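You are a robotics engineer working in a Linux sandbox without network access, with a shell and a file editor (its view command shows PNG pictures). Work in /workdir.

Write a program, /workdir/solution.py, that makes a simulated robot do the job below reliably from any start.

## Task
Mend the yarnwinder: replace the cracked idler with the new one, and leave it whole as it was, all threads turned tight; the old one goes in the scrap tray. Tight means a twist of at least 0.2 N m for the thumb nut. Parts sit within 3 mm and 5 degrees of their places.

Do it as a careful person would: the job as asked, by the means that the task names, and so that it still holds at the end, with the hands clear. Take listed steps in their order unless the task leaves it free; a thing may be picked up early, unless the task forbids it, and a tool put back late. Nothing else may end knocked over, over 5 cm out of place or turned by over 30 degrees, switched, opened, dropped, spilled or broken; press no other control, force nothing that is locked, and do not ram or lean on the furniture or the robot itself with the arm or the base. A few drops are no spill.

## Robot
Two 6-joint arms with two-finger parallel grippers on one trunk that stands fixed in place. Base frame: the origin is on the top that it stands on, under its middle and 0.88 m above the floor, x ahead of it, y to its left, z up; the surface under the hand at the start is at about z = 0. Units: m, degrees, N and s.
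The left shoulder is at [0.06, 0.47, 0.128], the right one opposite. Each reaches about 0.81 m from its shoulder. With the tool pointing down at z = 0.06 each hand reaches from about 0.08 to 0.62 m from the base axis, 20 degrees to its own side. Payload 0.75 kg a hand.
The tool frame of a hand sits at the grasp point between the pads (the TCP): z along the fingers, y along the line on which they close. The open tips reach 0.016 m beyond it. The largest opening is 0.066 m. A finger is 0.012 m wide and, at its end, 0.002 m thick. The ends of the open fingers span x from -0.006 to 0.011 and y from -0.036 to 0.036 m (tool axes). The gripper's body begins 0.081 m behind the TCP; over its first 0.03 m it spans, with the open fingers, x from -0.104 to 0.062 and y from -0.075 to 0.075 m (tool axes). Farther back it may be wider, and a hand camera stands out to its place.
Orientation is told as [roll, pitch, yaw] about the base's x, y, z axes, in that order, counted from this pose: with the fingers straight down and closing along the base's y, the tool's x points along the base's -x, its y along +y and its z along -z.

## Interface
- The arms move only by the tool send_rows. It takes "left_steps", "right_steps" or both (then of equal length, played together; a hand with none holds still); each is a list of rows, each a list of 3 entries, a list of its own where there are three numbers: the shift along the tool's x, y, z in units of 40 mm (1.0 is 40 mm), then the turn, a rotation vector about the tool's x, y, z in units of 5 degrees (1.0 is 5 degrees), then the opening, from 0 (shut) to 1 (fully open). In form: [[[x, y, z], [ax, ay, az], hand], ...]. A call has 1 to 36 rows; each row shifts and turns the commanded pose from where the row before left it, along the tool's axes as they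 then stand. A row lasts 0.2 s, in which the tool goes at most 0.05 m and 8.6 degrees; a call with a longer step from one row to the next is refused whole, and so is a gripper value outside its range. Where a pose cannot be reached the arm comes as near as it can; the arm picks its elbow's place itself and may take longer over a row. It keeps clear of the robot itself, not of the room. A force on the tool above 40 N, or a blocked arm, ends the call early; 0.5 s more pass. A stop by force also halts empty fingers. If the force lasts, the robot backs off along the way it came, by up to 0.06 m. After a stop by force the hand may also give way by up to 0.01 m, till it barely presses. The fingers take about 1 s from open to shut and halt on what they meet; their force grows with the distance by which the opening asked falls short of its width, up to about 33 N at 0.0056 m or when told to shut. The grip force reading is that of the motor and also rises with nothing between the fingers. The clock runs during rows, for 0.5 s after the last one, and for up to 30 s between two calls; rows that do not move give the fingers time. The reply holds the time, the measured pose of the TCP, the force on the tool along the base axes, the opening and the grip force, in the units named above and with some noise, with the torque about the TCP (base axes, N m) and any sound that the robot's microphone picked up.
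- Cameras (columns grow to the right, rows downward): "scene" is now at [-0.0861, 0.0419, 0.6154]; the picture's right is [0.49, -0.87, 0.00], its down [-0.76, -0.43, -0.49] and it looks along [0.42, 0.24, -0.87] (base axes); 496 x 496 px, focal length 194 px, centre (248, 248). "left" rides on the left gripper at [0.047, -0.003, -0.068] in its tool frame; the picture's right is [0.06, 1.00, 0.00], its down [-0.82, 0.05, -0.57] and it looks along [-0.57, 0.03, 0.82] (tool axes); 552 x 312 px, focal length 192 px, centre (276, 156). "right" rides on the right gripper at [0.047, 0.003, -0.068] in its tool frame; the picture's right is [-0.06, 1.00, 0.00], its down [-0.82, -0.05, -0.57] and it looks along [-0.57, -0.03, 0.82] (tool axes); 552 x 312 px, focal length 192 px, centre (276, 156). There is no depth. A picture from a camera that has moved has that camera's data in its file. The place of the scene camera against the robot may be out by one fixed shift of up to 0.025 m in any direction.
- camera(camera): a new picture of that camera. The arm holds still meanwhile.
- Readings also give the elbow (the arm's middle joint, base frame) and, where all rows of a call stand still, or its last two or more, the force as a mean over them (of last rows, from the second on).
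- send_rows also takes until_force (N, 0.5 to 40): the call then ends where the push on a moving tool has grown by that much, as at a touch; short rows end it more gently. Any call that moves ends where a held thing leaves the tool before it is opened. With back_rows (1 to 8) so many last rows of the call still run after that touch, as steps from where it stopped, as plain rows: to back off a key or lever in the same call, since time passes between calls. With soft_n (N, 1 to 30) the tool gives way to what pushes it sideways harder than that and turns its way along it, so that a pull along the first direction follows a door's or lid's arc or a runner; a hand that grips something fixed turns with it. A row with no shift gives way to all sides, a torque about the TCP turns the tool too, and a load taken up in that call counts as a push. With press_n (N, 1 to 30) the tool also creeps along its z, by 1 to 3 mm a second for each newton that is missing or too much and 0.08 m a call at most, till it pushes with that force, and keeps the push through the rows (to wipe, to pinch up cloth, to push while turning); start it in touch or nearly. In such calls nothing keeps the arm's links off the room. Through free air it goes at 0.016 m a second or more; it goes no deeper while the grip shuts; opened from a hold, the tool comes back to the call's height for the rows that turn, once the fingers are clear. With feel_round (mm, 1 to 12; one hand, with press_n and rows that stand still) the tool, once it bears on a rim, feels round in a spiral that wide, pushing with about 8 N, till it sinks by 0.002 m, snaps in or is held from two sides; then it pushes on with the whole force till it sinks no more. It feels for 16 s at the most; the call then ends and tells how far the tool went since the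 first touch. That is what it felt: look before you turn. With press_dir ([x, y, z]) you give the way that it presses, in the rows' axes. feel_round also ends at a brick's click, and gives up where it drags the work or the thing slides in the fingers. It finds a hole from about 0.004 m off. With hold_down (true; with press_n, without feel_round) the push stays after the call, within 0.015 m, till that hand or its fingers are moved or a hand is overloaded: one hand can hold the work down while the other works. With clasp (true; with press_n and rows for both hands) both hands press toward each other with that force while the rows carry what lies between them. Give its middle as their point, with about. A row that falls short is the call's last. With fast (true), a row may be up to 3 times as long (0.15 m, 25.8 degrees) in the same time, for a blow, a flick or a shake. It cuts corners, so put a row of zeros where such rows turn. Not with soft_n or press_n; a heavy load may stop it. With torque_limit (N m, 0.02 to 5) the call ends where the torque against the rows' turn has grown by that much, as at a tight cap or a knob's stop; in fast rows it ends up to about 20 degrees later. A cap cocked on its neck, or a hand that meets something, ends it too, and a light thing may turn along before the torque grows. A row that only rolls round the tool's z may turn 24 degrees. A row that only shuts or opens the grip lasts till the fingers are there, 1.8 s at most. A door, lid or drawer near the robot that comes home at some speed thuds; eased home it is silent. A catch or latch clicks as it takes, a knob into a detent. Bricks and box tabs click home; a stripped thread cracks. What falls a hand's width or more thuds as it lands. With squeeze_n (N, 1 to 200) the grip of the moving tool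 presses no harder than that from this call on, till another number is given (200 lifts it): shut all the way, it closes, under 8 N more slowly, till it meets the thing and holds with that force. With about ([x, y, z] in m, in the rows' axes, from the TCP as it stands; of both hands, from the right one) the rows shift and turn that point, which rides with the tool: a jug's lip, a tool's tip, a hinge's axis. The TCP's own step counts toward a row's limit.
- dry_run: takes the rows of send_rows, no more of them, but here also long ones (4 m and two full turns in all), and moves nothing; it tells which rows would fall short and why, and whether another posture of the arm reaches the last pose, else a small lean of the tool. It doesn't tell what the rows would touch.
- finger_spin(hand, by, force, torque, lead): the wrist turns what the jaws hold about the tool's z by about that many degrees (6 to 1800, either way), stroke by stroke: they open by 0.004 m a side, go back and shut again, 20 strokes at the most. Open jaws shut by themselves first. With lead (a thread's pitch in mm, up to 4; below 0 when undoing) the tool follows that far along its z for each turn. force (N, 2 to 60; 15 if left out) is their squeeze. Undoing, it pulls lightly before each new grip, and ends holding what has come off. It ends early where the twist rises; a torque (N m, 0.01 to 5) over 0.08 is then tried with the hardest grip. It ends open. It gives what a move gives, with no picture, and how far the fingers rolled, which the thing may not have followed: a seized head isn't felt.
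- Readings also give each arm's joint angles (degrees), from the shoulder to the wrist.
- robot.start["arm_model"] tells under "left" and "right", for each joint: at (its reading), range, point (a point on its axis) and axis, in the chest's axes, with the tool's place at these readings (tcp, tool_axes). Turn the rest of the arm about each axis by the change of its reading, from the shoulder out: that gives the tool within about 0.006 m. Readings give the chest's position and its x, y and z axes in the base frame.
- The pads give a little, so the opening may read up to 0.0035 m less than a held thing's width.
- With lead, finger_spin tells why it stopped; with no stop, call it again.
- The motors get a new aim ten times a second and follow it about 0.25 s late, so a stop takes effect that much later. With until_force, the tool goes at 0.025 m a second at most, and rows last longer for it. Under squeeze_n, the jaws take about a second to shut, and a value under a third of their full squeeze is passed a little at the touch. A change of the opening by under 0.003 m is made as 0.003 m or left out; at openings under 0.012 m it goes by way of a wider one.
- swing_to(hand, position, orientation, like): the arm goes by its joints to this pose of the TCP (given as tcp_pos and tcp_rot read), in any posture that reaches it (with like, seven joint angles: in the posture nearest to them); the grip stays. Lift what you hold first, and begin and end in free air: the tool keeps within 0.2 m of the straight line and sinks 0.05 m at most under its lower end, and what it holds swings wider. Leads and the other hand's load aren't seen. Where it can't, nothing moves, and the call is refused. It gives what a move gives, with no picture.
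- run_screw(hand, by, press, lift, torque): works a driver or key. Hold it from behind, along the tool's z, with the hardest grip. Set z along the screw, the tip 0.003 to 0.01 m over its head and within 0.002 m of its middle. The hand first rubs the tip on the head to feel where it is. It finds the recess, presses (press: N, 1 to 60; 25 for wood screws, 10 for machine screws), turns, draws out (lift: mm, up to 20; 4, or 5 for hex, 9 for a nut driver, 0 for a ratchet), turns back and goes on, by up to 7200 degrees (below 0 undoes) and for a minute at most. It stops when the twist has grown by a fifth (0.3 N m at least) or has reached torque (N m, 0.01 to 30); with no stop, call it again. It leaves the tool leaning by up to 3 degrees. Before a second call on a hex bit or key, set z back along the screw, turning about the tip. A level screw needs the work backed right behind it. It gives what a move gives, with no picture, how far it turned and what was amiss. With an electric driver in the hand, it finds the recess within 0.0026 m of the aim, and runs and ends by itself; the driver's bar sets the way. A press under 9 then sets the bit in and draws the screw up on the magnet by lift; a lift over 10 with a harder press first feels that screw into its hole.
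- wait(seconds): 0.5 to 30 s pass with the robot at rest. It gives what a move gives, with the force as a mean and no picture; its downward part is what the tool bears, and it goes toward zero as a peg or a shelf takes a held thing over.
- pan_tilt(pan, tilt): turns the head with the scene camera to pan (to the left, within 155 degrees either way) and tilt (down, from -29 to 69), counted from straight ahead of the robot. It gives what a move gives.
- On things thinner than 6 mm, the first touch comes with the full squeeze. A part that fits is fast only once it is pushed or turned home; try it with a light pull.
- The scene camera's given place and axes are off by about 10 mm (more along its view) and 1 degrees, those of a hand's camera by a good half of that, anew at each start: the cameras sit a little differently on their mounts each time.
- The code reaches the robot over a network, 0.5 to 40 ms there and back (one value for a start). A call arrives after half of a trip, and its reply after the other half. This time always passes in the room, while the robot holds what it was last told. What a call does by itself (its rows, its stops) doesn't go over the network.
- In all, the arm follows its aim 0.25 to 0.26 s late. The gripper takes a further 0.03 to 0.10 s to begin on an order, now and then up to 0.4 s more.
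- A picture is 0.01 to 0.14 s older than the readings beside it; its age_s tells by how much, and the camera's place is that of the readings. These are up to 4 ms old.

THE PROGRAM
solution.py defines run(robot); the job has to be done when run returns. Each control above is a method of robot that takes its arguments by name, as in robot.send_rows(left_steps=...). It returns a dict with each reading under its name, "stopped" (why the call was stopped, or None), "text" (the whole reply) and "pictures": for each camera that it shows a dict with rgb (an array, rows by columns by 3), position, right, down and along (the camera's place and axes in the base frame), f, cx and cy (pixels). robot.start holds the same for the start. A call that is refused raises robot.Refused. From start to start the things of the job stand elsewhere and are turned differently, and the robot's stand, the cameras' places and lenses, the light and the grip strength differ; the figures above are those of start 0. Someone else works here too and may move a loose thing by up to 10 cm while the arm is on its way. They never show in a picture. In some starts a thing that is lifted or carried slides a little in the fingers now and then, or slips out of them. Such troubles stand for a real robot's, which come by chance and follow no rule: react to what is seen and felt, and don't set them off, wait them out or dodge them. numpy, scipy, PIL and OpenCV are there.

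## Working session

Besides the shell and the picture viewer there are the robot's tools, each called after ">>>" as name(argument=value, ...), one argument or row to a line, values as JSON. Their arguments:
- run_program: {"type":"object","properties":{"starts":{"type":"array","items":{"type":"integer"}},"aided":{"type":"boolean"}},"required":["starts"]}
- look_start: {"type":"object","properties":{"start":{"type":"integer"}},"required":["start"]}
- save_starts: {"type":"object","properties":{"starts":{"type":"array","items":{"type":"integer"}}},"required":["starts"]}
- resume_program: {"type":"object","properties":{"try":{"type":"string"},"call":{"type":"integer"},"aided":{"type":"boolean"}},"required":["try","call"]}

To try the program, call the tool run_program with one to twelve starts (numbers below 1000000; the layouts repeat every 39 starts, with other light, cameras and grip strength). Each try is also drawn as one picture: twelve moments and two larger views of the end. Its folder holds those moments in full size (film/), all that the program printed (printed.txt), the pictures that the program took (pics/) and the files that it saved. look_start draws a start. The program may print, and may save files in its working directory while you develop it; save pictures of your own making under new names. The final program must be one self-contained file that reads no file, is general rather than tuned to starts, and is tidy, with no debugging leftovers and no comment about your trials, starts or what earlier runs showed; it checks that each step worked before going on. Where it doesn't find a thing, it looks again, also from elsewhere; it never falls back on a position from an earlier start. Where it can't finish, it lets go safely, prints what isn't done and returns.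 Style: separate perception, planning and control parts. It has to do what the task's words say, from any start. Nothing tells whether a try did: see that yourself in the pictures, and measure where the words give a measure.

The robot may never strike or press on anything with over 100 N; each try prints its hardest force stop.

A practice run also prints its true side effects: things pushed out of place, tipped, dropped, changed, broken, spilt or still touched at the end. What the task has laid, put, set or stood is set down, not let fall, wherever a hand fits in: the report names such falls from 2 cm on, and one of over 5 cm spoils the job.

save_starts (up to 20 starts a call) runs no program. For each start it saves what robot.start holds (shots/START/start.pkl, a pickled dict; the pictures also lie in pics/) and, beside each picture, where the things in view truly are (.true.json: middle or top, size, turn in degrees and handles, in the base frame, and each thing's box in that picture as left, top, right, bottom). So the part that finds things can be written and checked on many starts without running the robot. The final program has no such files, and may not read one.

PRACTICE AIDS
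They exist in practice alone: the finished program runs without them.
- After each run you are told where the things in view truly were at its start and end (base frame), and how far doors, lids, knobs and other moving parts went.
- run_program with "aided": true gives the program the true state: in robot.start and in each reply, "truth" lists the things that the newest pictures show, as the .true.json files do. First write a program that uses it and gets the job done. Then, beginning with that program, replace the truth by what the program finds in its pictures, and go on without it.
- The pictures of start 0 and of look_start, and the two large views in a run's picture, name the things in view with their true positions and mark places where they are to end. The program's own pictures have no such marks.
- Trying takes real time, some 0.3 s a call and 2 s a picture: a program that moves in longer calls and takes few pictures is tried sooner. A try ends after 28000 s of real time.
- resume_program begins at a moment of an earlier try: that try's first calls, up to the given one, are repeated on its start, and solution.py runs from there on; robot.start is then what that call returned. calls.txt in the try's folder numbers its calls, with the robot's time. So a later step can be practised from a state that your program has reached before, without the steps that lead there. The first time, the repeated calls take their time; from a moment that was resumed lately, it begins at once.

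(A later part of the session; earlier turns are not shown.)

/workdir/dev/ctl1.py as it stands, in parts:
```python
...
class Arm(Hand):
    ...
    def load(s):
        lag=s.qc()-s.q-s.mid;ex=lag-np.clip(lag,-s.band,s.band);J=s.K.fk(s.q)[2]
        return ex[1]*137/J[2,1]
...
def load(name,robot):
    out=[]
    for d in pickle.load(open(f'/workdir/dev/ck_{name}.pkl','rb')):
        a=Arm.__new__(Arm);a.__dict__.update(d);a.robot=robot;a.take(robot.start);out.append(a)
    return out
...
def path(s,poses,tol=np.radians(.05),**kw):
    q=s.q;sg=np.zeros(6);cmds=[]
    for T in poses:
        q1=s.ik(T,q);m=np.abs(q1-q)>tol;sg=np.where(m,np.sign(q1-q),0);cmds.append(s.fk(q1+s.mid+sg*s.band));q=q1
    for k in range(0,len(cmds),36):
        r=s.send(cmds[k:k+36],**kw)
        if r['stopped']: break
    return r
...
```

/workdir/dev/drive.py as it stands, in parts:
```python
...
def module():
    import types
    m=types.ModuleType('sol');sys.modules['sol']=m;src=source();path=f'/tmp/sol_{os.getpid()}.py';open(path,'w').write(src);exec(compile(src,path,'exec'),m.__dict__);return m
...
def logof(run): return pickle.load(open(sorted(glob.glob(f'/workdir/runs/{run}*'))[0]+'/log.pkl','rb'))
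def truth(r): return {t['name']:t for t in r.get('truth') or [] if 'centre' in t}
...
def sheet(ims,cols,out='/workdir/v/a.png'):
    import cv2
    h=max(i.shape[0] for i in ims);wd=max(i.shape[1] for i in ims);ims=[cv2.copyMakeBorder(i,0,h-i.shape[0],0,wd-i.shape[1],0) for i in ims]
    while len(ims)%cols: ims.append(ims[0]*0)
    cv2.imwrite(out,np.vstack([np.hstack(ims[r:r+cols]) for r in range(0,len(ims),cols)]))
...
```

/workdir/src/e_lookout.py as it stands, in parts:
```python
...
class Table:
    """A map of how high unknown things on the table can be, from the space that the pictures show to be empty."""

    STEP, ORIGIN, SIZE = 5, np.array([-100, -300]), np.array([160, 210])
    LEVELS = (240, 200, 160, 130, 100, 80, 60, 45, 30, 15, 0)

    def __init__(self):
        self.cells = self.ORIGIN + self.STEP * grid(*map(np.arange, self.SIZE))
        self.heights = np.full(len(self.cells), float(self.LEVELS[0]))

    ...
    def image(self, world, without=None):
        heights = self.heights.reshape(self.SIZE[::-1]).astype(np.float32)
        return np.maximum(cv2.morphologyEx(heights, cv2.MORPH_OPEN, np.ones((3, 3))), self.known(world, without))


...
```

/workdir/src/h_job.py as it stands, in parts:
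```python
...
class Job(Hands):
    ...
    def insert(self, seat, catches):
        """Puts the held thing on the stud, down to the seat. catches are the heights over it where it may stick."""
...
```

```bash
cd /workdir; cut -c1-190 runs/031_start31/trace.txt | grep -v "route\|settle" 
```

```text
[0] STEP survey clock 0.0 real 0
[3]   look base OK bas113/121 cov83/83 cra46/48 con29/38 nut17/17 old0/0 han155/161 ag [0.79] d [-8.8  6.2  0.1  0.1] tcp [-57.3 -10.2 262.    0.1   1.4] nut 55.00 crank 0.0
[5]   look base OK bas94/97 cov92/93 cra31/33 con23/26 nut24/24 old4/4 han134/146 ag [0.8] d [-0.7  1.7 -0.3  0. ] tcp [-39.7  -2.6 212.5  39.8   1.4] nut 55.00 crank 0.1
[7]   look base OK bas102/109 cov108/108 cra23/27 con35/37 nut22/24 old3/3 han128/155 ag [0.76] d [-0.2 -2.1  0.2 -0. ] tcp [-39.5   1.  216.1 -39.6   0.6] nut 55.00 crank -0.0
[9]   look base OK bas147/180 cov91/95 cra39/44 con34/43 nut22/29 old0/0 han147/161 ag [0.75] d [ 0.2 -1.1 -0.  -0. ] tcp [-110.5    1.7  169.3   -0.1    0.4] nut 55.00 crank -0.0
[12]   look tray OK tra40/67 han156/159 ag [0.67] d [-2.4 -9.2 -0.1  3. ] tcp [  26.1   31.7  177.2 -134.7    0.7]
[14]   look new idler OK new84/84 han141/157 ag [0.72] d [13.1 -1.   0.3  0.3] tcp [-41.8  11.7 180.9 -19.4   0.2]
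[14] STEP remove_nut clock None real 121
[16]   look base OK bas87/105 cov71/72 cra9/9 con43/47 nut26/26 old0/0 han147/161 ag [0.84] d [ 0.3  0.6 -0.5 -0.1] tcp [ -0.3   0.6 170.    0.1   0.9] nut 55.00 crank -0.0
[19]   look base OK bas84/93 cov80/80 cra10/10 con39/51 nut58/61 old0/0 han149/154 ag [0.73] d [ 0.1 -0.4 -0.3  0. ] tcp [-0.7  0.4 97.5  0.1  0.7] nut 55.00 crank -0.0
[21]   look base OK bas85/95 cov79/79 cra9/10 con28/43 nut75/75 old0/0 han154/158 ag [0.74] d [ 0.1 -0.1 -0.2 -0. ] tcp [-0.   0.2 74.3 -0.1  0.5] nut 55.01 crank -0.0
[30]   look base OK bas87/93 cov77/77 cra9/9 con36/45 nut74/75 old0/0 han153/157 ag [0.77] d [0.  0.1 0.1 0.1] tcp [ 0.8 -0.7 78.5 -0.8  0.6] nut 56.38 crank 0.0
[37]   look base OK bas86/91 cov80/80 cra9/9 con37/47 nut74/74 old0/0 han153/156 ag [0.77] d [-0.  -0.3 -0.   0.3] tcp [ 0.9 -0.4 79.7 -1.   0.6] nut 57.70 crank 0.0
[48]   look base OK bas81/92 cov80/80 cra9/9 con37/47 nut71/74 old0/0 han152/157 ag [0.76] d [ 0.   0.2 -0.  -0.3] tcp [ 0.2 -1.4 80.6 -0.6  0.2] nut 59.17 crank 0.0
[59]   look base OK bas89/92 cov80/81 cra10/10 con31/44 nut75/75 old0/0 han149/155 ag [0.78] d [-0.2 -0.2  0.   0. ] tcp [ 0.1  0.  81.6 -0.4  0.1] nut 60.57 crank 0.0
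[65]   look base OK bas82/91 cov79/79 cra9/9 con32/46 nut74/75 old0/0 han152/157 ag [0.73] d [ 0.2 -0.   0.  -0.1] tcp [ 0.5 -0.2 82.9 -0.6  0.4] nut 61.92 crank 0.0
[71]   look base OK bas86/91 cov78/79 cra9/9 con36/47 nut75/76 old0/0 han152/157 ag [0.75] d [-0.   0.1 -0.1  0.2] tcp [ 0.8 -0.6 84.1 -1.5  0.6] nut 63.06 crank -0.0
[76]   push miss [-0.7 -0.1  0.1] held z 74.0
[77]   load nut nut70/70 [ -0.7   0.  -20.7  -0.1   0.6] w 26.7
[80]   load nut nut74/74 [ -0.5   0.  -21.   -0.1   0.7] w 26.5
[82]   push miss [ 0.1  0.4 -3.4] held z -0.6
[85]   push miss [-1.  -0.7 -0.1] held z 
[86]   look nut OK nut58/61 han156/160 ag [0.67] d [-0.5  0.5  0.1 -0. ] tcp [ 1.6 -0.9 45.4  0.3  0.9]
[86] STEP park_works clock None real 770
[89]   look base OK bas98/114 cov87/88 cra18/18 con42/47 old0/0 han152/161 ag [0.82] d [-0.4  0.5 -0.1 -0.3] tcp [-13.7   0.  161.1   0.5   0.2] crank 0.0
[92]   look base OK bas139/155 cov122/122 cra23/23 con34/42 old0/0 han149/159 ag [0.79] d [ 0.3 -0.6 -0.1 -0. ] tcp [-15.1   1.1  86.5  -0.1   0.3] crank 0.0
[95]   look base OK bas141/156 cov131/136 cra26/26 con17/29 old0/0 han142/150 ag [0.8] d [ 0.2 -0.1 -0.   0. ] tcp [-15.8   0.9  60.6  -0.1   0.2] crank 0.0
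[99]   push miss [-0.7 -0.5 -0.7] held z 11.6
[100]   load cover cov137/141 cra24/24 con27/33 [ 13.2   0.1 -60.8   0.1   0.2] w 53.2
[104]   load cover cov134/137 cra24/24 con25/33 [ 13.2   0.1 -60.9   0.1   0.1] w 53.2
[104]   look tray OK tra33/39 han142/150 ag [0.43] d [-2.9 -0.8  0.1 -0.6] tcp [ -46.6   88.9  107.  -159.     0.8]
[106]   load cover cov131/138 cra24/24 con25/33 [ 13.1   0.1 -60.9   0.1   0.2] w 53.2
[106]   look tray OK tra46/51 han142/150 ag [0.43] d [ 0.2 -1.  -0.8  0.3] tcp [ -48.1   87.7  102.8 -160.     1. ]
[109]   push miss [-1.1  1.6 -2. ] held z -1.5
[112]   push miss [ 1.2 -0.4  2.8] held z 
[113]   look cover OK cov125/128 cra23/23 con26/40 han152/158 ag [0.72] d [ 1.   2.  -0.6 -0.1] tcp [-14.6  -0.1  82.8  -0.1   0.8] crank 0.0
[113] STEP remove_old_idler clock None real 941
[117]   look base OK bas187/195 old94/101 han144/160 ag [0.75] d [-0.2  0.8 -0.3  0.1] tcp [ -0.8  -1.1 145.1  -0.2   0.5]
[120]   look base OK bas237/256 old164/166 han146/157 ag [0.75] d [ 0.1 -0.2  0.2  0. ] tcp [-1.7  1.5 69.7 -0.1  0.6]
[124]   look base OK bas246/273 old182/203 han152/159 ag [0.75] d [ 0.2 -0.5  0.1 -0.1] tcp [-0.5  0.7 44.5 -0.   0.3]
[128]   push miss [-0.7  0.   1.6] held z 36.4
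[129]   load old idler old169/202 [ -0.8   0.1 -19.9   0.    1.4] w 51.0
[132]   load old idler old190/219 [ -1.1   0.1 -19.4   0.    1.3] w 52.7
[134]   push miss [ 1.8 -1.6 -4.8] held z 0.8
[137]   push miss [-0.7 -0.3  2.8] held z 
[138]   look old idler OK old182/182 han137/161 ag [0.68] d [-1.5 -1.5  0.6 -0. ] tcp [ 1.9 -0.3 41.6  0.   1.5]
[138] STEP fit_new_idler clock None real 1041
[141]   look new idler OK new109/109 han147/157 ag [0.7] d [ 2.5 -0.9 -0.4 -0.1] tcp [ -2.6   0.5 123.2   0.    1. ]
[144]   look new idler OK new169/174 han156/160 ag [0.68] d [ 0.6  0.2 -0.6 -0. ] tcp [ 0.2  0.7 47.4  0.2  0.5]
[147]   look new idler OK new189/214 han159/159 ag [0.63] d [ 0.4 -0.1 -0.2 -0.1] tcp [-0.5 -0.6 20.6  0.   0.2]
[152]   push miss [ 0.2  0.8 -2.5] held z 13.5
[153]   load new idler new123/178 [  4.9  -0.  -26.2  -0.1   4.5] w 48.0
[156]   load new idler new120/175 [  4.7   0.  -26.1  -0.1   4.6] w 47.8
[156]   look base OK bas111/114 han159/159 ag [0.73] d [0.1 1.  0.2 0. ] tcp [ -2.8  -2.1 131.4  -0.1   4.5]
[158]   load new idler new120/176 [  4.6   0.1 -26.1  -0.1   5.2] w 47.8
[158]   look base OK bas122/130 han159/159 ag [0.73] d [-0.1 -0.1 -0.2  0. ] tcp [ -3.6   0.2 122.4   0.3   4.5]
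[160]   load new idler new124/176 [  4.5   0.2 -26.2  -0.1   5.6] w 47.8
[160]   look base OK bas176/184 han159/159 ag [0.72] d [-0.  -0.1 -0.1 -0. ] tcp [ -1.7  -0.3 100.    0.1   5. ]
[164]   push miss [-1.1 -0.4  0.3] held z 60.1
[165]   push miss [-1.6 -0.3 -1.4] held z 49.3
[166]   push miss [ -1.   -0.1 -11.5] held z 36.3
[169]   look base OK bas253/265 new173/175 han146/156 ag [0.79] d [ 0.  -0.2  0.3  0. ] tcp [ 0.4 -0.2 62.4 -0.   4.8]
[169] STEP refit_works clock None real 1172
[172]   look cover OK cov86/88 cra17/17 con38/52 han137/149 ag [0.79] d [-0.6  0.1  0.8  0.1] tcp [-11.9   0.6 162.4  -0.1   0.2] crank 0.0
[175]   look cover OK cov121/125 cra23/23 con29/42 han148/155 ag [0.69] d [ 0.3 -0.5 -0.7 -0. ] tcp [-14.1   0.2  88.5   0.    0.2] crank 0.0
[178]   look cover OK cov126/138 cra25/25 con16/28 han143/157 ag [0.61] d [ 0.  -0.3  0.1 -0. ] tcp [-14.5  -0.2  62.4  -0.1   0.2] crank 0.0
[181]   push miss [-1.5  3.3 -2.8] held z 12.0
[182]   load cover cov138/141 cra25/26 con19/31 [ 16.1  -0.1 -62.4   0.1   0.6] w 53.2
[186]   load cover cov119/141 cra25/26 con15/29 [ 16.   -0.2 -62.4   0.1   0.6] w 53.2
[186]   look base OK bas39/52 new92/93 han143/157 ag [0.7] d [-0.2  0.2  1.2  0.5] tcp [-12.3 101.1 123.7  -0.5   0.7]
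[191]   load cover cov137/141 cra25/26 con19/31 [ 16.   -0.2 -62.4   0.1   0.6] w 53.2
[191]   look base OK bas71/86 new0/0 han143/157 ag [0.51] d [-0.2 -1.8  0.3 -0.1] tcp [-15.9   2.7  87.3 -34.5   1.4]
[193]   load cover cov139/140 cra25/26 con19/31 [ 16.   -0.3 -62.4   0.1   0.6] w 53.2
[193]   look base OK bas80/100 new0/0 han143/157 ag [0.75] d [ 0.5  1.6  0.3 -0.4] tcp [-16.6   0.4  86.3  35.2   0.9]
[198]   push miss [ 0.1 -0.2  1.2] held z 13.4
[199]   push miss [-0.1  0.   1.4] held z 7.6
[200]   push miss [-0.6 -0.3 -2.2] held z 0.3
[203]   look base OK bas141/154 cov139/140 cra17/27 con18/30 new0/0 han145/154 ag [0.8] d [ 0.6 -0.8 -0.2  0.1] tcp [-15.8   0.4  62.4  -0.3   0.3] crank 0.1
[203] STEP set_crank clock None real 1367
[206]   look base OK bas138/179 cov90/92 cra34/39 con33/42 new0/0 han142/158 ag [0.75] d [-0.4 -0.4  0.7  0.1] tcp [-109.8    3.3  169.9   -0.1    0.1] crank 0.2
[207]   look base OK bas143/182 cov86/93 cra39/42 con31/42 new0/0 han142/157 ag [0.76] d [ 0.1 -0.  -0.  -0.1] tcp [-109.9    3.3  170.    -0.     0.1] crank 1.2
[207] STEP refit_nut clock None real 1380
[210]   look nut OK nut23/24 han155/161 ag [0.61] d [0.1 2.2 0.  0. ] tcp [  0.6  -1.4 117.3  -0.    0.7]
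[213]   look nut OK nut61/62 han158/161 ag [0.66] d [ 0.1 -0.3 -0.2  0. ] tcp [ 0.5  1.8 43.8 -0.1  0.5]
[217]   look nut OK nut77/78 han159/161 ag [0.67] d [-0.1 -0.  -0.3  0. ] tcp [-0.1  2.1 19.2 -0.1  0.2]
[223]   push miss [-1.  -1.5 -0.4] held z 11.4
[224]   load nut nut74/74 [ -0.4   0.1 -21.1  -0.    0.1] w 26.7
[226]   load nut nut63/68 [ -0.4   0.1 -21.1  -0.    0.1] w 26.7
[226]   look base OK bas53/70 cov55/57 cra9/9 con22/25 new0/0 han159/161 ag [0.79] d [ 0.2  0.9 -0.   0.1] tcp [  0.9   0.9 171.2   0.4   0.2] crank 1.2
[228]   load nut nut70/72 [ -0.4   0.1 -21.2  -0.    0.3] w 26.7
[228]   look base OK bas65/73 cov75/75 cra9/9 con46/56 new0/0 han159/161 ag [0.78] d [ 0.  -0.3  0.1 -0.1] tcp [  0.4   0.9 118.1   0.2   0.3] crank 1.1
[230]   load nut nut66/72 [ -0.5   0.1 -21.2  -0.    0.4] w 26.7
[230]   look base OK bas68/75 cov65/66 cra9/9 con38/47 new0/0 han159/161 ag [0.71] d [-0.  -0.   0.1 -0. ] tcp [ 0.8  0.7 96.1  0.1  0.1] crank 1.1
[236]   push miss [-0.1 -0.  -2.1] held z 62.6
[237]   push miss [-0.1 -0.  -2.3] held z 62.6
[240]   look base OK bas85/92 cov81/81 cra9/9 con36/48 nut75/76 new0/0 han152/156 ag [0.68] d [-0.  -0.1  0.1  0. ] tcp [ 0.4  0.  83.8 -0.2  0.6] nut 62.88 crank 1.1
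[241]   look base OK bas89/92 cov83/83 cra9/9 con36/48 nut75/76 new0/0 han151/156 ag [0.7] d [-0. -0.  0. -0.] tcp [ 0.5  0.1 83.8 -0.2  0.6] nut 62.95 crank 1.0
[247]   look base OK bas87/92 cov82/82 cra9/9 con35/48 nut74/76 new0/0 han151/156 ag [0.75] d [-0.7  0.8 -0.1 -0.4] tcp [ 1.2 -0.3 84.1  0.9  0.6] nut 61.82 crank 1.0
[256]   look base OK bas81/90 cov79/79 cra8/8 con33/47 nut75/75 new0/0 han153/158 ag [0.73] d [-0.8  0.2  0.  -0. ] tcp [ 1.7  0.7 83.6  1.   0.2] nut 60.46 crank 1.0
[266]   look base OK bas85/94 cov82/82 cra9/9 con32/47 nut75/76 new0/0 han152/157 ag [0.76] d [-0.3  0.5 -0.1  0. ] tcp [ 1.  -0.4 82.6  0.5  0.2] nut 59.16 crank 1.0
[273]   look base OK bas87/92 cov83/83 cra10/10 con31/49 nut72/74 new0/0 han152/157 ag [0.73] d [-0.8  0.6  0.1 -0.3] tcp [ 0.6 -0.4 81.   0.7  0.3] nut 57.93 crank 1.0
[280]   look base OK bas86/91 cov81/81 cra10/10 con31/46 nut72/74 new0/0 han153/157 ag [0.7] d [-0.2 -0.3  0.1  0.1] tcp [ 0.1  0.8 79.4  0.9  0.2] nut 56.56 crank 0.9
[288]   look base OK bas90/93 cov78/79 cra10/10 con34/47 nut73/74 new0/0 han152/156 ag [0.78] d [ 0.1  0.1 -0.2 -0.2] tcp [ 0.4  1.  78.   0.9  0.1] nut 55.71 crank 0.9
[297]   roll -10 twist 0.05 lag -0.05 w 26.7
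[298]   roll 0 twist 0.01 lag 0.11 w 26.7
[299]   roll 10 twist 0.14 lag -0.58 w 26.7
[300]   roll 20 twist 0.23 lag -0.81 w 26.7
[305]   roll -10 twist 0.24 lag -0.87 w 26.7
[306]   roll -7 twist 0.25 lag -0.96 w 26.7
[307]   roll 3 twist 0.41 lag -1.32 w 26.2
[308]   roll 6 twist 0.49 lag -1.7 w 26.2
[309]   roll 9 twist 0.56 lag -1.91 w 26.2
[309] PRINT nut tightened with 0.56 N m
[311] STEP scrap_old_idler clock 592.5 real 2211
[315]   look old idler OK old113/115 han131/162 ag [0.67] d [-1.4  0.9  0.5  0. ] tcp [  1.6  -2.  116.3  -0.2   0.5]
[318]   look old idler OK old178/179 han138/161 ag [0.67] d [ 0.4 -0.4 -0.1 -0. ] tcp [-1.4 -0.  43.1  0.   0.3]
[321]   look old idler OK old200/221 han133/161 ag [0.59] d [ 0.  -0.  -0.2  0. ] tcp [-1.   0.5 18.5  0.   0.4]
[328]   push miss [ 0.1 -0.3  1.8] held z 9.2
[329]   load old idler old115/187 [  3.6  -0.1 -24.7   0.1   6.3] w 48.5
[333]   load old idler old112/184 [  3.6  -0.1 -25.3   0.2   6.3] w 48.5
[333]   look tray OK tra36/45 han133/161 ag [0.6] d [ 2.6  1.7 -0.8  0.6] tcp [ -0.8  -2.5 103.5 179.7   6.3]
[335]   load old idler old96/178 [  3.6  -0.1 -25.3   0.2   6.3] w 48.5
[335]   look tray OK tra57/57 han133/161 ag [0.55] d [ 0.   0.5 -2.2 -0.1] tcp [   0.9   -1.9   69.4 -179.7    6.5]
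[337]   push miss [ 0.8  1.  -2.7] held z 2.8
[340]   push miss [ 0.1  1.2 -0.2] held z 
[341]   look tray NO old11/163 tra21/85 han80/153 ag [] d [0. 0. 0. 0.] tcp [  2.3  -0.4  54.  179.9   6.5]
[341] PRINT the tray is not where it was
[342]   push miss [ 0.5  0.8 -0.3] held z 
[344]   look old idler NO old2/113 han64/158 ag [] d [0. 0. 0. 0.] tcp [ -0.    1.  120.5  -0.1   0.2]
[344]   look old idler NO old7/86 han64/159 ag [] d [0. 0. 0. 0.] tcp [-92.4  -8.8 124.5  14.9   0.3]
[344]   look old idler NO old8/90 han64/158 ag [] d [0. 0. 0. 0.] tcp [-91.2 -39.5 124.5  14.9   0.3]
[344]   look old idler NO old7/88 han64/158 ag [] d [0. 0. 0. 0.] tcp [ -1.5  98.9 124.5 -99.4   0.3]
[344]   look old idler NO old5/85 han64/159 ag [] d [0. 0. 0. 0.] tcp [ 28.5  88.9 124.5 -99.4   0.3]
[347]   look old idler NO old0/0 han70/161 ag [] d [0. 0. 0. 0.] tcp [-316.5 -325.3  237.5  150.8    0.2]
[347]   look old idler NO old0/12 han70/161 ag [] d [0. 0. 0. 0.] tcp [-106.6 -357.6  241.5  165.8    0.2]
[347]   look old idler NO old0/13 han70/161 ag [] d [0. 0. 0. 0.] tcp [-103.2 -358.8  241.5  165.8    0.2]
[347]   look old idler NO old0/12 han70/161 ag [] d [0. 0. 0. 0.] tcp [192.5 320.3 241.5 -29.2   0.2]
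[347]   look old idler NO old0/12 han70/161 ag [] d [0. 0. 0. 0.] tcp [192.5 320.3 241.5 -29.2   0.2]
[347]   look old idler NO old5/45 han70/161 ag [] d [0. 0. 0. 0.] tcp [-78.   26.8 241.5 -29.2   0.2]
[347]   look old idler NO old1/39 han70/161 ag [] d [0. 0. 0. 0.] tcp [-100.5    8.3  241.5  -29.2    0.2]
[349]   look old idler NO old0/0 han62/161 ag [] d [0. 0. 0. 0.] tcp [-321.2 -268.5  237.5 -139.5    0.1]
[349]   look old idler NO old0/0 han62/161 ag [] d [0. 0. 0. 0.] tcp [376.2 323.5 241.5  40.5   0.1]
[349]   look old idler NO old0/0 han62/161 ag [] d [0. 0. 0. 0.] tcp [266.2 323.5 241.5  40.5   0.1]
[349]   look old idler NO old0/0 han62/161 ag [] d [0. 0. 0. 0.] tcp [376.2 323.5 241.5  40.5   0.1]
[349]   look old idler NO old0/0 han62/161 ag [] d [0. 0. 0. 0.] tcp [266.2 323.5 241.5  40.5   0.1]
[349]   look old idler NO old4/46 han62/161 ag [] d [0. 0. 0. 0.] tcp [-72.8 -43.  241.5  40.5   0.1]
[349]   look old idler NO old4/51 han62/161 ag [] d [0. 0. 0. 0.] tcp [-89.8 -39.5 241.5  40.5   0.1]
[352]   look old idler NO old0/0 han66/158 ag [] d [0. 0. 0. 0.] tcp [-368.9 -351.2  237.2   80.8    0.3]
[352]   look old idler NO old5/5 han66/159 ag [] d [0. 0. 0. 0.] tcp [-192.  -538.7  241.2   95.8    0.3]
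[352]   look old idler NO old5/5 han66/159 ag [] d [0. 0. 0. 0.] tcp [-163.8 -422.   241.2   95.8    0.3]
[352]   look old idler NO old5/5 han66/157 ag [] d [0. 0. 0. 0.] tcp [323.4 470.7 241.2 -99.2   0.3]
[352]   look old idler NO old6/6 han66/159 ag [] d [0. 0. 0. 0.] tcp [266.4 362.2 241.2 -99.2   0.3]
[352]   look old idler NO old4/36 han66/159 ag [] d [0. 0. 0. 0.] tcp [ 19.9  79.2 241.2 -99.2   0.3]
[352]   look old idler NO old4/73 han66/159 ag [] d [0. 0. 0. 0.] tcp [ 65.9 118.2 241.2 -99.2   0.3]
[354]   look old idler NO old0/0 han71/160 ag [] d [0. 0. 0. 0.] tcp [-206.2 -171.7  236.2   81.8    0.3]
[354]   look old idler NO old5/70 han71/157 ag [] d [0. 0. 0. 0.] tcp [ -41.8 -179.1  240.2   96.8    0.3]
[354]   look old idler NO old3/46 han72/160 ag [] d [0. 0. 0. 0.] tcp [ -52.4 -121.9  240.2   96.8    0.3]
[354]   look old idler NO old2/55 han71/159 ag [] d [0. 0. 0. 0.] tcp [ 86.7 127.7 240.2 -98.2   0.3]
[354]   look old idler NO old4/76 han71/160 ag [] d [0. 0. 0. 0.] tcp [221.7  71.7 240.2 -98.2   0.3]
[354]   look old idler NO old0/0 han71/160 ag [] d [0. 0. 0. 0.] tcp [ 23.7  79.7 240.2 -98.2   0.3]
[354]   look old idler NO old0/0 han71/160 ag [] d [0. 0. 0. 0.] tcp [ 20.2  79.7 240.2 -98.2   0.3]
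[356]   look old idler NO old0/10 han61/158 ag [] d [0. 0. 0. 0.] tcp [-208.8 -362.8  238.5  143.8    0.4]
[356]   look old idler NO old9/27 han61/158 ag [] d [0. 0. 0. 0.] tcp [ -50.3 -286.6  242.5  158.8    0.4]
[356]   look old idler NO old0/67 han61/158 ag [] d [0. 0. 0. 0.] tcp [  -7.  -450.   242.5  158.8    0.4]
[356]   look old idler NO old1/40 han60/157 ag [] d [0. 0. 0. 0.] tcp [133.8 265.3 242.5 -36.2   0.4]
[356]   look old idler NO old0/62 han61/158 ag [] d [0. 0. 0. 0.] tcp [128.8 441.8 242.5 -36.2   0.4]
[356]   look old idler NO old5/76 han62/159 ag [] d [0. 0. 0. 0.] tcp [-72.2  37.8 242.5 -36.2   0.4]
[356]   look old idler NO old6/73 han60/158 ag [] d [0. 0. 0. 0.] tcp [-97.7  20.3 242.5 -36.2   0.4]
[358]   look old idler NO old7/45 han66/160 ag [] d [0. 0. 0. 0.] tcp [-271.  -376.   239.3   63.8    0.4]
[358]   look old idler NO old2/41 han66/159 ag [] d [0. 0. 0. 0.] tcp [-265.5 -517.9  243.3   78.8    0.4]
[358]   look old idler NO old0/42 han66/160 ag [] d [0. 0. 0. 0.] tcp [ -78.7 -494.8  243.3   78.8    0.4]
[358]   look old idler NO old3/42 han66/159 ag [] d [0. 0. 0. 0.] tcp [ 390.5  431.5  243.3 -116.2    0.4]
[358]   look old idler NO old0/42 han66/160 ag [] d [0. 0. 0. 0.] tcp [ 204.   457.5  243.3 -116.2    0.4]
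[358]   look old idler NO old5/76 han66/160 ag [] d [0. 0. 0. 0.] tcp [  18.    81.   243.3 -116.2    0.4]
[358]   look old idler NO old4/75 han66/160 ag [] d [0. 0. 0. 0.] tcp [  86.    82.   243.3 -116.2    0.4]
[358] PRINT Stopped, because the old idler was not found. Not done: scrap old idler, set crank
[359]   push miss [ 0.4 -0.9 -1.1] held z 
```

```bash
cd /workdir; cat > t11.py <<'E'
import sys; sys.path.insert(0,'dev')
from drive import *
import cv2
# t11 RUN call call ... : raw pictures
L=logof(sys.argv[1]);ims=[]
for k in map(int,sys.argv[2:]):
    im=np.ascontiguousarray(L[k][2]['pictures']['left']['rgb'][::-1,::-1,::-1]);cv2.putText(im,str(k),(5,20),0,.6,(0,255,255),2);ims.append(im)
sheet(ims,2 if len(ims)<7 else 3)
E
cat > t12.py <<'E'
import sys; sys.path.insert(0,'dev')
from drive import *
# t12 RUN from to name : readings and truth
L=logof(sys.argv[1])
for k in range(int(sys.argv[2]),int(sys.argv[3])+1):
    n,a,r=L[k];t=truth(r)
    print(k,n,len(a.get('left_steps',[])),(1000*np.array(r['left_tcp_pos'])).round(1) if 'left_tcp_pos' in r else '',r.get('left_width'),r.get('left_grasp_force'),r.get('left_ft_force'),*[(x[:9],(1000*np.array(t[x]['centre'])).round(1).tolist(),t[x]['yaw']) for x in sys.argv[4:] if x in t])
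E
python3 t11.py 031_start31 147 153 129 329; python3 t12.py 031_start31 144 156 "new idler"; python3 t12.py 031_start31 321 330 "cracked idler"
```

```text
144 camera 0  None None None ('new idler', [260.0, 282.0, 8.0], -124.0)
145 send_rows 1 [257.7 281.8  42.5] 0.0658 0.2 [1.2, -2.9, 7.4] ('new idler', [260.0, 282.0, 8.0], -124.0)
146 send_rows 4 [258.1 282.6  20.7] 0.0658 0.0 [1.7, -2.4, 7.2] ('new idler', [260.0, 282.0, 8.0], -124.0)
147 camera 0  None None None ('new idler', [260.0, 282.0, 8.0], -124.0)
148 send_rows 1 [258.2 283.2  18.6] 0.0658 0.1 [-3.2, 5.3, 4.2] ('new idler', [260.0, 282.0, 8.0], -124.0)
149 send_rows 1 [258.5 281.8  21. ] 0.0658 0.0 [-0.1, 2.3, -9.6] ('new idler', [260.0, 282.0, 8.0], -124.0)
150 send_rows 1 [259.2 281.7  21.4] 0.0658 0.1 [5.9, -2.8, -0.5] ('new idler', [260.0, 282.0, 8.0], -124.0)
151 send_rows 4 [258.8 281.3  21.5] 0.048 31.8 [0.9, -2.1, 0.1] ('new idler', [260.0, 281.0, 8.0], -124.0)
152 send_rows 4 [259.3 280.6  35. ] 0.048 31.6 [-1.0, 1.7, -11.3] ('new idler', [261.0, 280.0, 22.0], -124.0)
153 camera 0  None None None ('new idler', [261.0, 280.0, 22.0], -124.0)
154 send_rows 36 [173.7 113.5 107.4] 0.0478 31.3 [-3.9, 15.3, -4.3] ('new idler', [172.0, 111.0, 93.0], -26.0)
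155 send_rows 3 [173.2 112.5 132.3] 0.0478 30.8 [-6.2, 14.5, -5.0] ('new idler', [172.0, 111.0, 117.0], -26.0)
156 camera 0  None None None ('new idler', [172.0, 111.0, 117.0], -26.0)
321 camera 0  None None None ('cracked i', [97.0, 25.0, 8.0], -130.0)
322 send_rows 1 [98.3 27.7 18.8] 0.066 0.1 [2.7, -19.6, -2.3] ('cracked i', [97.0, 25.0, 8.0], -130.0)
323 send_rows 1 [97.8 26.  20. ] 0.066 0.1 [-1.0, 2.8, -7.3] ('cracked i', [97.0, 25.0, 8.0], -130.0)
324 send_rows 1 [97.8 28.5 18.7] 0.066 0.0 [2.7, -18.9, -2.9] ('cracked i', [97.0, 25.0, 8.0], -130.0)
325 send_rows 1 [97.5 26.3 21.1] 0.066 0.0 [0.2, 4.7, -7.3] ('cracked i', [97.0, 25.0, 8.0], -130.0)
326 send_rows 1 [97.1 25.8 21.8] 0.066 0.1 [0.1, -6.0, 0.1] ('cracked i', [97.0, 25.0, 8.0], -130.0)
327 send_rows 4 [97.6 25.9 21.8] 0.0485 33.2 [1.4, -2.8, 0.3] ('cracked i', [97.0, 25.0, 8.0], -130.0)
328 send_rows 4 [97.4 26.2 31. ] 0.0485 32.8 [-1.5, 2.5, -10.9] ('cracked i', [97.0, 25.0, 17.0], -130.0)
329 camera 0  None None None ('cracked i', [97.0, 25.0, 17.0], -130.0)
330 send_rows 2 [98.  26.4 41.3] 0.0485 33.1 [0.0, 2.9, -10.5] ('cracked i', [98.0, 25.0, 28.0], -130.0)
```

View /workdir/v/a.png

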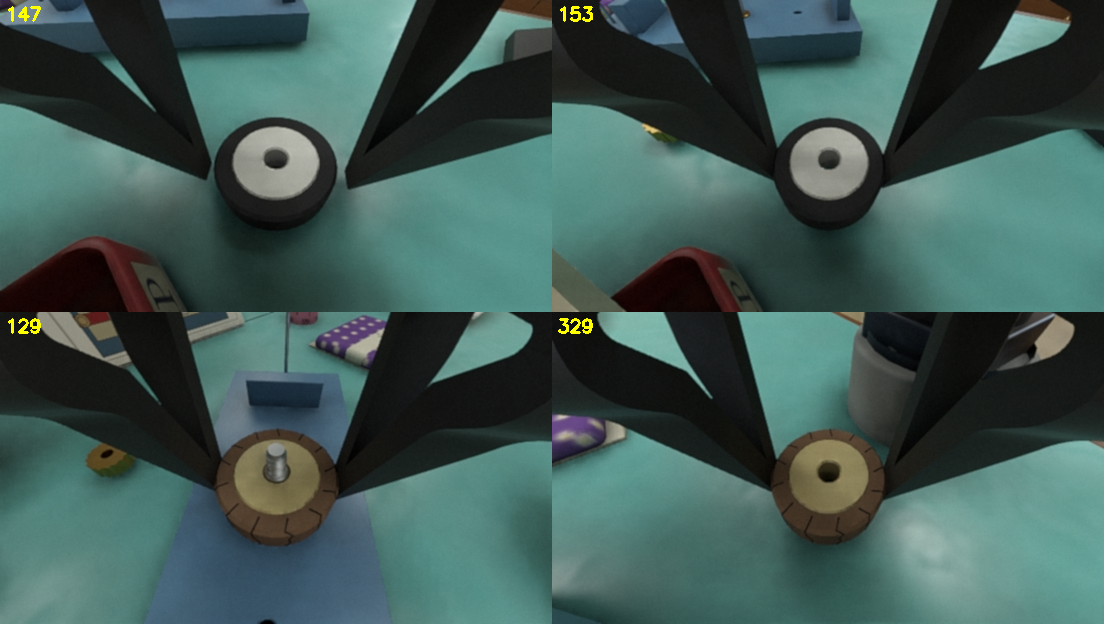

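```bash
cd /workdir; cat > t13.py <<'E'
import sys; sys.path.insert(0,'dev')
from drive import *
import cv2
S=module();ims=[]
for run in sys.argv[2:]:
    ck=pickle.load(open(sorted(glob.glob(f'runs/{run}/ck_{sys.argv[1]}_*'))[0],'rb'));w=ck['world']
    h=ck['table'].image(w);im=cv2.applyColorMap((np.sqrt(h/240)*255).astype(np.uint8),cv2.COLORMAP_JET)
    im=np.ascontiguousarray(cv2.resize(im,None,fx=2,fy=2,interpolation=0).transpose(1,0,2)[::-1,::-1]);cv2.putText(im,run,(5,20),0,.6,(255,255,255),2);ims.append(im)
sheet(ims,3)
E
python3 t13.py remove_old_idler 031_start1 031_start5 031_start9 031_start18 031_start22 031_start27 031_start33 031_start36 031_start0; grep "look base\|PRINT\|STEP" runs/031_start14/trace.txt | sed -n '/refit_works/,$p' | cut -c1-170 | head -20;  sed -n '/refit_works/,$p' runs/031_start0/trace.txt | grep -v "route\|settle" | cut -c1-170 | head -120
```

```text
[162] STEP refit_works clock None real 1246
[180]   look base OK bas33/54 new81/82 han149/163 ag [0.6] d [ 0.6  0.3  1.1 -0.3] tcp [-13.  100.7 123.8   0.1   0.8]
[184]   look base OK bas65/85 new0/0 han149/163 ag [0.56] d [ 0.6 -1.5 -0.   0.4] tcp [-14.5   1.3  90.2 -35.3   0.8]
[186]   look base NO bas31/94 new0/0 han149/163 ag [] d [0. 0. 0. 0.] tcp [-15.4   0.7  89.5  34.    0.9]
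[186] PRINT the base is not where it was
[189]   look base OK bas40/58 new80/81 han149/163 ag [0.64] d [-0.3  0.9 -0.2 -0.2] tcp [-13.8  98.2 124.3   0.3   0.4]
[194]   look base OK bas67/84 new0/0 han149/163 ag [0.56] d [-0.  -1.1  0.3  0.3] tcp [-14.5   1.2  87.6 -34.8   1. ]
[196]   look base NO bas31/95 new0/0 han149/163 ag [] d [0. 0. 0. 0.] tcp [-14.5   1.2  86.9  34.2   1.1]
[196] PRINT the base is not where it was
[199]   look base OK bas42/58 new83/83 han149/163 ag [0.64] d [-0.4  0.6 -0.2 -0.2] tcp [-12.1  99.3 125.3   0.3   0.7]
[204]   look base OK bas67/82 new0/0 han149/163 ag [0.58] d [ 0.1 -0.5  0.   0.3] tcp [-14.1  -0.2  89.2 -35.2   0.8]
[206]   look base NO bas36/92 new0/0 han149/163 ag [] d [0. 0. 0. 0.] tcp [-14.7  -0.2  87.8  34.1   0.9]
[206] PRINT the base is not where it was
[209]   look base OK bas44/58 new77/77 han149/163 ag [0.61] d [-0.2  0.4 -0.1 -0.2] tcp [-14.4  98.7 122.6   0.2   0.7]
[213]   look base OK bas64/82 new0/0 han149/163 ag [0.56] d [ 0.2 -0.7  0.1  0.2] tcp [-14.6   0.6  89.7 -35.    0.9]
[215]   look base NO bas38/96 new0/0 han149/163 ag [] d [0. 0. 0. 0.] tcp [-15.6   0.7  88.   34.6   1. ]
[215] PRINT the base is not where it was
[218]   look base OK bas45/58 new76/76 han149/163 ag [0.64] d [-0.3  0.2  0.2 -0.1] tcp [-14.6  98.7 123.6   0.1   0.6]
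[222]   look base OK bas67/85 new0/0 han149/163 ag [0.57] d [ 0.3 -0.4 -0.1  0.1] tcp [-15.7  -0.6  89.  -35.2   1.1]
[224]   look base NO bas33/99 new0/0 han149/163 ag [] d [0. 0. 0. 0.] tcp [-15.9   0.5  88.2  34.6   1.2]
[177] STEP refit_works clock None real 1183
[180]   look cover OK cov81/85 cra16/16 con22/49 han145/153 ag [0.74] d [-1.6  0.5 -0.1  0. ] tcp [-11.1  -0.6 164.   -0.1   0.3] crank -0.1
[183]   look cover OK cov108/117 cra23/23 con27/44 han153/158 ag [0.78] d [ 0.3 -0.4 -1.3 -0.1] tcp [-15.5   0.7  89.4  -0.2   0.1] crank -0.1
[187]   look cover OK cov123/137 cra26/26 con20/34 han145/159 ag [0.73] d [ 1.  -0.2 -0.2  0. ] tcp [-15.3  -0.   62.2   0.1   0.2] crank -0.1
[191]   push miss [-2.8  2.2 -3.9] held z 13.4
[192]   load cover cov128/141 cra23/23 con21/38 [ 13.9   0.2 -60.7  -0.2   0.3] w 53.0
[196]   load cover cov93/112 cra23/23 con14/38 [ 13.9   0.2 -60.7  -0.2   0.3] w 53.0
[196]   look base OK bas41/66 new93/93 han145/159 ag [0.66] d [-2.7 -0.   1.6  0.5] tcp [ -8.8 101.2 116.9  -0.3   0.4]
[200]   load cover cov116/138 cra23/23 con20/37 [ 13.8   0.1 -60.6  -0.2   0.2] w 53.0
[200]   look base OK bas60/73 new0/0 han145/159 ag [0.62] d [ 1.9 -1.5 -0.  -0.6] tcp [-14.5   0.3  88.6 -34.    0.3]
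[202]   load cover cov119/139 cra23/23 con18/36 [ 13.8   0.  -60.6  -0.2   0.2] w 53.0
[202]   look base NO bas36/95 new0/0 han145/159 ag [] d [0. 0. 0. 0.] tcp [-15.4   0.5  87.5  35.5   0.4]
[202] PRINT the base is not where it was
[203]   push miss [-1.4 -0.5  0.6] held z 56.2
[205]   load cover cov107/124 cra23/23 con12/36 [ 13.8   0.1 -60.6  -0.2   0.2] w 53.0
[205]   look base OK bas45/54 new86/88 han145/159 ag [0.69] d [-0.7  1.   0.1  0.4] tcp [-13.  100.6 125.1  -0.1   0.3]
[211]   load cover cov120/139 cra23/23 con22/36 [ 13.7   0.  -60.6  -0.2   0.1] w 53.0
[211]   look base OK bas64/77 new0/0 han145/159 ag [0.59] d [ 0.3 -1.3  0.2 -0.5] tcp [-14.6   0.1  86.8 -33.7   0.5]
[213]   load cover cov110/138 cra22/23 con21/36 [ 13.8   0.  -60.6  -0.2   0.1] w 53.0
[213]   look base NO bas50/96 new0/0 han145/159 ag [] d [0. 0. 0. 0.] tcp [-14.   -0.6  86.1  35.4   0.6]
[213] PRINT the base is not where it was
[214]   push miss [-1.7  0.1  2. ] held z 53.3
[216]   load cover cov124/140 cra23/23 con12/36 [ 13.7   0.  -60.6  -0.2   0.1] w 53.0
[216]   look base OK bas39/48 new89/91 han145/159 ag [0.7] d [-0.2  1.5 -0.   0.7] tcp [ -9.   99.1 122.7  -0.3   0.3]
[221]   load cover cov118/138 cra23/23 con17/36 [ 13.7   0.  -60.6  -0.1   0.1] w 53.0
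[221]   look base OK bas57/77 new0/0 han145/159 ag [0.58] d [ 0.7 -1.6 -0.3 -0.6] tcp [-14.9   0.6  86.7 -34.    0.5]
[223]   load cover cov118/136 cra23/23 con24/36 [ 13.7   0.  -60.6  -0.2   0.1] w 53.0
[223]   look base NO bas38/100 new0/0 han145/159 ag [] d [0. 0. 0. 0.] tcp [-16.4   0.9  84.1  35.6   0.7]
[223] PRINT the base is not where it was
[224]   push miss [ 0.3 -0.4  1.8] held z 51.5
[226]   load cover cov122/140 cra23/23 con14/36 [ 13.7   0.  -60.6  -0.2   0.1] w 53.0
[226]   look base OK bas41/50 new85/86 han145/159 ag [0.69] d [-0.4  1.2  0.   0.6] tcp [-12.8  99.2 121.   -0.2   0.2]
[231]   load cover cov119/138 cra23/23 con17/36 [ 13.7  -0.  -60.6  -0.1   0. ] w 53.0
[231]   look base OK bas55/77 new0/0 han145/159 ag [0.61] d [-0.1 -1.1 -0.1 -0.6] tcp [-15.    0.9  86.5 -33.6   0.3]
[233]   load cover cov116/136 cra23/23 con24/36 [ 13.7  -0.  -60.6  -0.2   0. ] w 53.0
[233]   look base NO bas36/93 new0/0 han145/159 ag [] d [0. 0. 0. 0.] tcp [-15.3   1.   86.1  35.6   0.4]
[233] PRINT the base is not where it was
[234]   push miss [ 0.5 -1.   2.9] held z 52.4
[236]   load cover cov103/136 cra23/23 con25/36 [ 13.6   0.  -60.7  -0.2   0. ] w 53.0
[236]   look base OK bas36/63 new57/71 han145/159 ag [0.75] d [ 2.4  4.   1.2 -0.8] tcp [ -15.4 -105.6  119.4    1.3    0.5]
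[241]   load cover cov121/137 cra23/23 con19/36 [ 13.6   0.  -60.7  -0.1   0. ] w 53.0
[241]   look base OK bas57/79 new0/0 han145/159 ag [0.65] d [-1.7 -3.7  0.1  0.5] tcp [-13.7   3.2  86.4 -35.1   0.1]
[243]   load cover cov118/138 cra23/23 con20/36 [ 13.6   0.  -60.6  -0.2   0. ] w 53.0
[243]   look base NO bas50/92 new0/0 han145/159 ag [] d [0. 0. 0. 0.] tcp [-14.    2.2  85.5  34.3   0. ]
[243] PRINT the base is not where it was
[244]   push miss [-1.1 -0.5  2. ] held z 52.8
[246]   load cover cov123/139 cra23/23 con11/36 [ 13.5   0.  -60.7  -0.2   0. ] w 53.0
[246]   look base OK bas41/49 new85/86 han145/159 ag [0.72] d [ 0.2  1.4 -0.   0.5] tcp [-12.6  98.2 122.8  -0.3   0.4]
[251]   load cover cov118/136 cra23/23 con16/36 [ 13.6   0.  -60.7  -0.1   0. ] w 53.0
[251]   look base OK bas55/76 new0/0 han145/159 ag [0.64] d [-0.2 -1.4 -0.3 -0.4] tcp [-14.    0.1  85.9 -34.3   0. ]
[253]   load cover cov118/138 cra23/23 con25/36 [ 13.6   0.  -60.6  -0.2   0. ] w 53.0
[253]   look base OK bas80/96 new0/0 han145/159 ag [0.72] d [-0.6  1.6 -0.1  0.4] tcp [-15.1  -1.1  85.1  35.3   0.3]
[257]   push miss [ 0.2 -0.4 -0.5] held z 15.1
[258]   push miss [ 0.6 -0.6 -4.4] held z 13.5
[259]   push miss [ 0.2 -1.1  1.2] held z 7.7
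[260]   push miss [-0.5 -0.6 -2.4] held z 0.4
[263]   look base OK bas134/145 cov131/133 cra15/23 con21/34 new0/0 han155/156 ag [0.71] d [ 1.3 -1.4  0.9 -0.2] tcp [-14.2   0.3  60.4   0.3   0.4] crank -0.1
[263] STEP set_crank clock None real 1907
[266]   look base OK bas127/174 cov89/96 cra35/36 con31/41 new0/0 han147/163 ag [0.75] d [-0.2  1.5  1.   0.2] tcp [-110.5   -2.5  168.    -0.2    0.8] crank 0.1
[267]   look base OK bas116/171 cov91/97 cra37/38 con34/41 new0/0 han147/162 ag [0.74] d [-0.1  0.  -0.1 -0. ] tcp [-110.5   -2.5  168.    -0.2    0.7] crank 1.1
[267] STEP refit_nut clock None real 1926
[270]   look nut OK nut25/25 han151/164 ag [0.6] d [-2.6  6.1  0.3  0.2] tcp [  1.2  -7.8 118.   -0.5   0.3]
[273]   look nut NO nut0/57 han143/166 ag [] d [0. 0. 0. 0.] tcp [-1.6 -0.4 43.6 -0.2  0.2]
[273] PRINT the nut is not where it was
[274]   push miss [ 0.4 -1.9  3.8] held z 
[276]   look nut NO nut0/25 han156/165 ag [] d [0. 0. 0. 0.] tcp [  1.1  -2.5 118.    0.1   0.5]
[276]   look nut OK nut31/33 han157/166 ag [0.38] d [-1.6  0.9  0.1  0. ] tcp [-29.6  78.2 117.9  15.1   0.5]
[280]   look nut OK nut49/56 han153/166 ag [0.53] d [ 0.6 -1.3  0.5 -0. ] tcp [-2.3  0.6 43.9 -0.2  0.2]
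[283]   look nut OK nut54/60 han154/166 ag [0.52] d [ 0.3  0.2  0.  -0. ] tcp [ 2.1 -0.5 39.8 -0.   0.5]
[291] PRINT the fingers missed the nut
[292]   push miss [ -1.6  -1.2 -10.8] held z 
[294]   look nut OK nut23/23 han104/166 ag [0.59] d [-0.5  0.9  0.2  0. ] tcp [  3.   -2.8 132.8  -0.1   0.4]
[297]   look nut OK nut48/50 han145/166 ag [0.58] d [-0.3 -0.9  0.1 -0. ] tcp [ 0.7 -1.5 59.3 -0.   0.3]
[304]   look nut OK nut52/61 han161/166 ag [0.47] d [ 0.3 -0.  -0.1 -0. ] tcp [-7.3 -2.6 36.3 -0.1  2.3]
[312] PRINT the fingers missed the nut
[313]   push miss [11.4 -3.  -6.8] held z 
[316]   look nut OK nut22/22 han107/166 ag [0.6] d [-0.4  0.9  0.1  0. ] tcp [ -5.2  -4.  130.8  -0.1   5. ]
[319]   look nut OK nut49/50 han140/166 ag [0.5] d [ 0.5 -1.2 -0.5 -0. ] tcp [-16.3  -5.3  57.6  -0.2   4.4]
[326]   look nut OK nut35/61 han154/166 ag [0.38] d [-0.3  0.1  0.1  0. ] tcp [-22.9  -6.5  27.9  -0.2   6.3]
[334] PRINT the fingers missed the nut
[335]   push miss [24.  -6.9 -2.8] held z 
[338]   look nut OK nut23/23 han127/166 ag [0.57] d [-0.5  0.7  0.2  0. ] tcp [-13.4  -5.8 124.   -0.5   8.9]
[343]   look nut OK nut50/50 han145/166 ag [0.42] d [ 0.3 -0.4 -0.3 -0. ] tcp [-29.4  -7.9  53.6  -0.3   8.6]
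[350]   look nut NO nut34/62 han160/166 ag [] d [0. 0. 0. 0.] tcp [-33.9 -10.4  24.1  -0.3   8.9]
[350] PRINT the nut is not where it was
[351]   push miss [22.2 -7.1 -1.6] held z 
[354]   look nut OK nut23/23 han123/166 ag [0.56] d [-0.   0.4  0.4  0. ] tcp [-14.8  -6.3 120.1  -0.2   8.8]
[359]   look nut OK nut50/50 han143/166 ag [0.41] d [ 0.2 -0.5 -0.6 -0. ] tcp [-29.5  -9.2  52.2  -0.3   8.5]
[366]   look nut OK nut35/62 han163/166 ag [0.35] d [-0.3 -0.2  0.5 -0. ] tcp [-36.   -9.3  20.4  -0.3   9.4]
[374] PRINT the fingers missed the nut
[375]   push miss [24.8 -6.9 -1.4] held z 
[375] PRINT Stopped, because it went wrong again and again. Not done: refit nut, scrap old idler, set crank
[376]   push miss [-4.4  0.1  3.6] held z 
```

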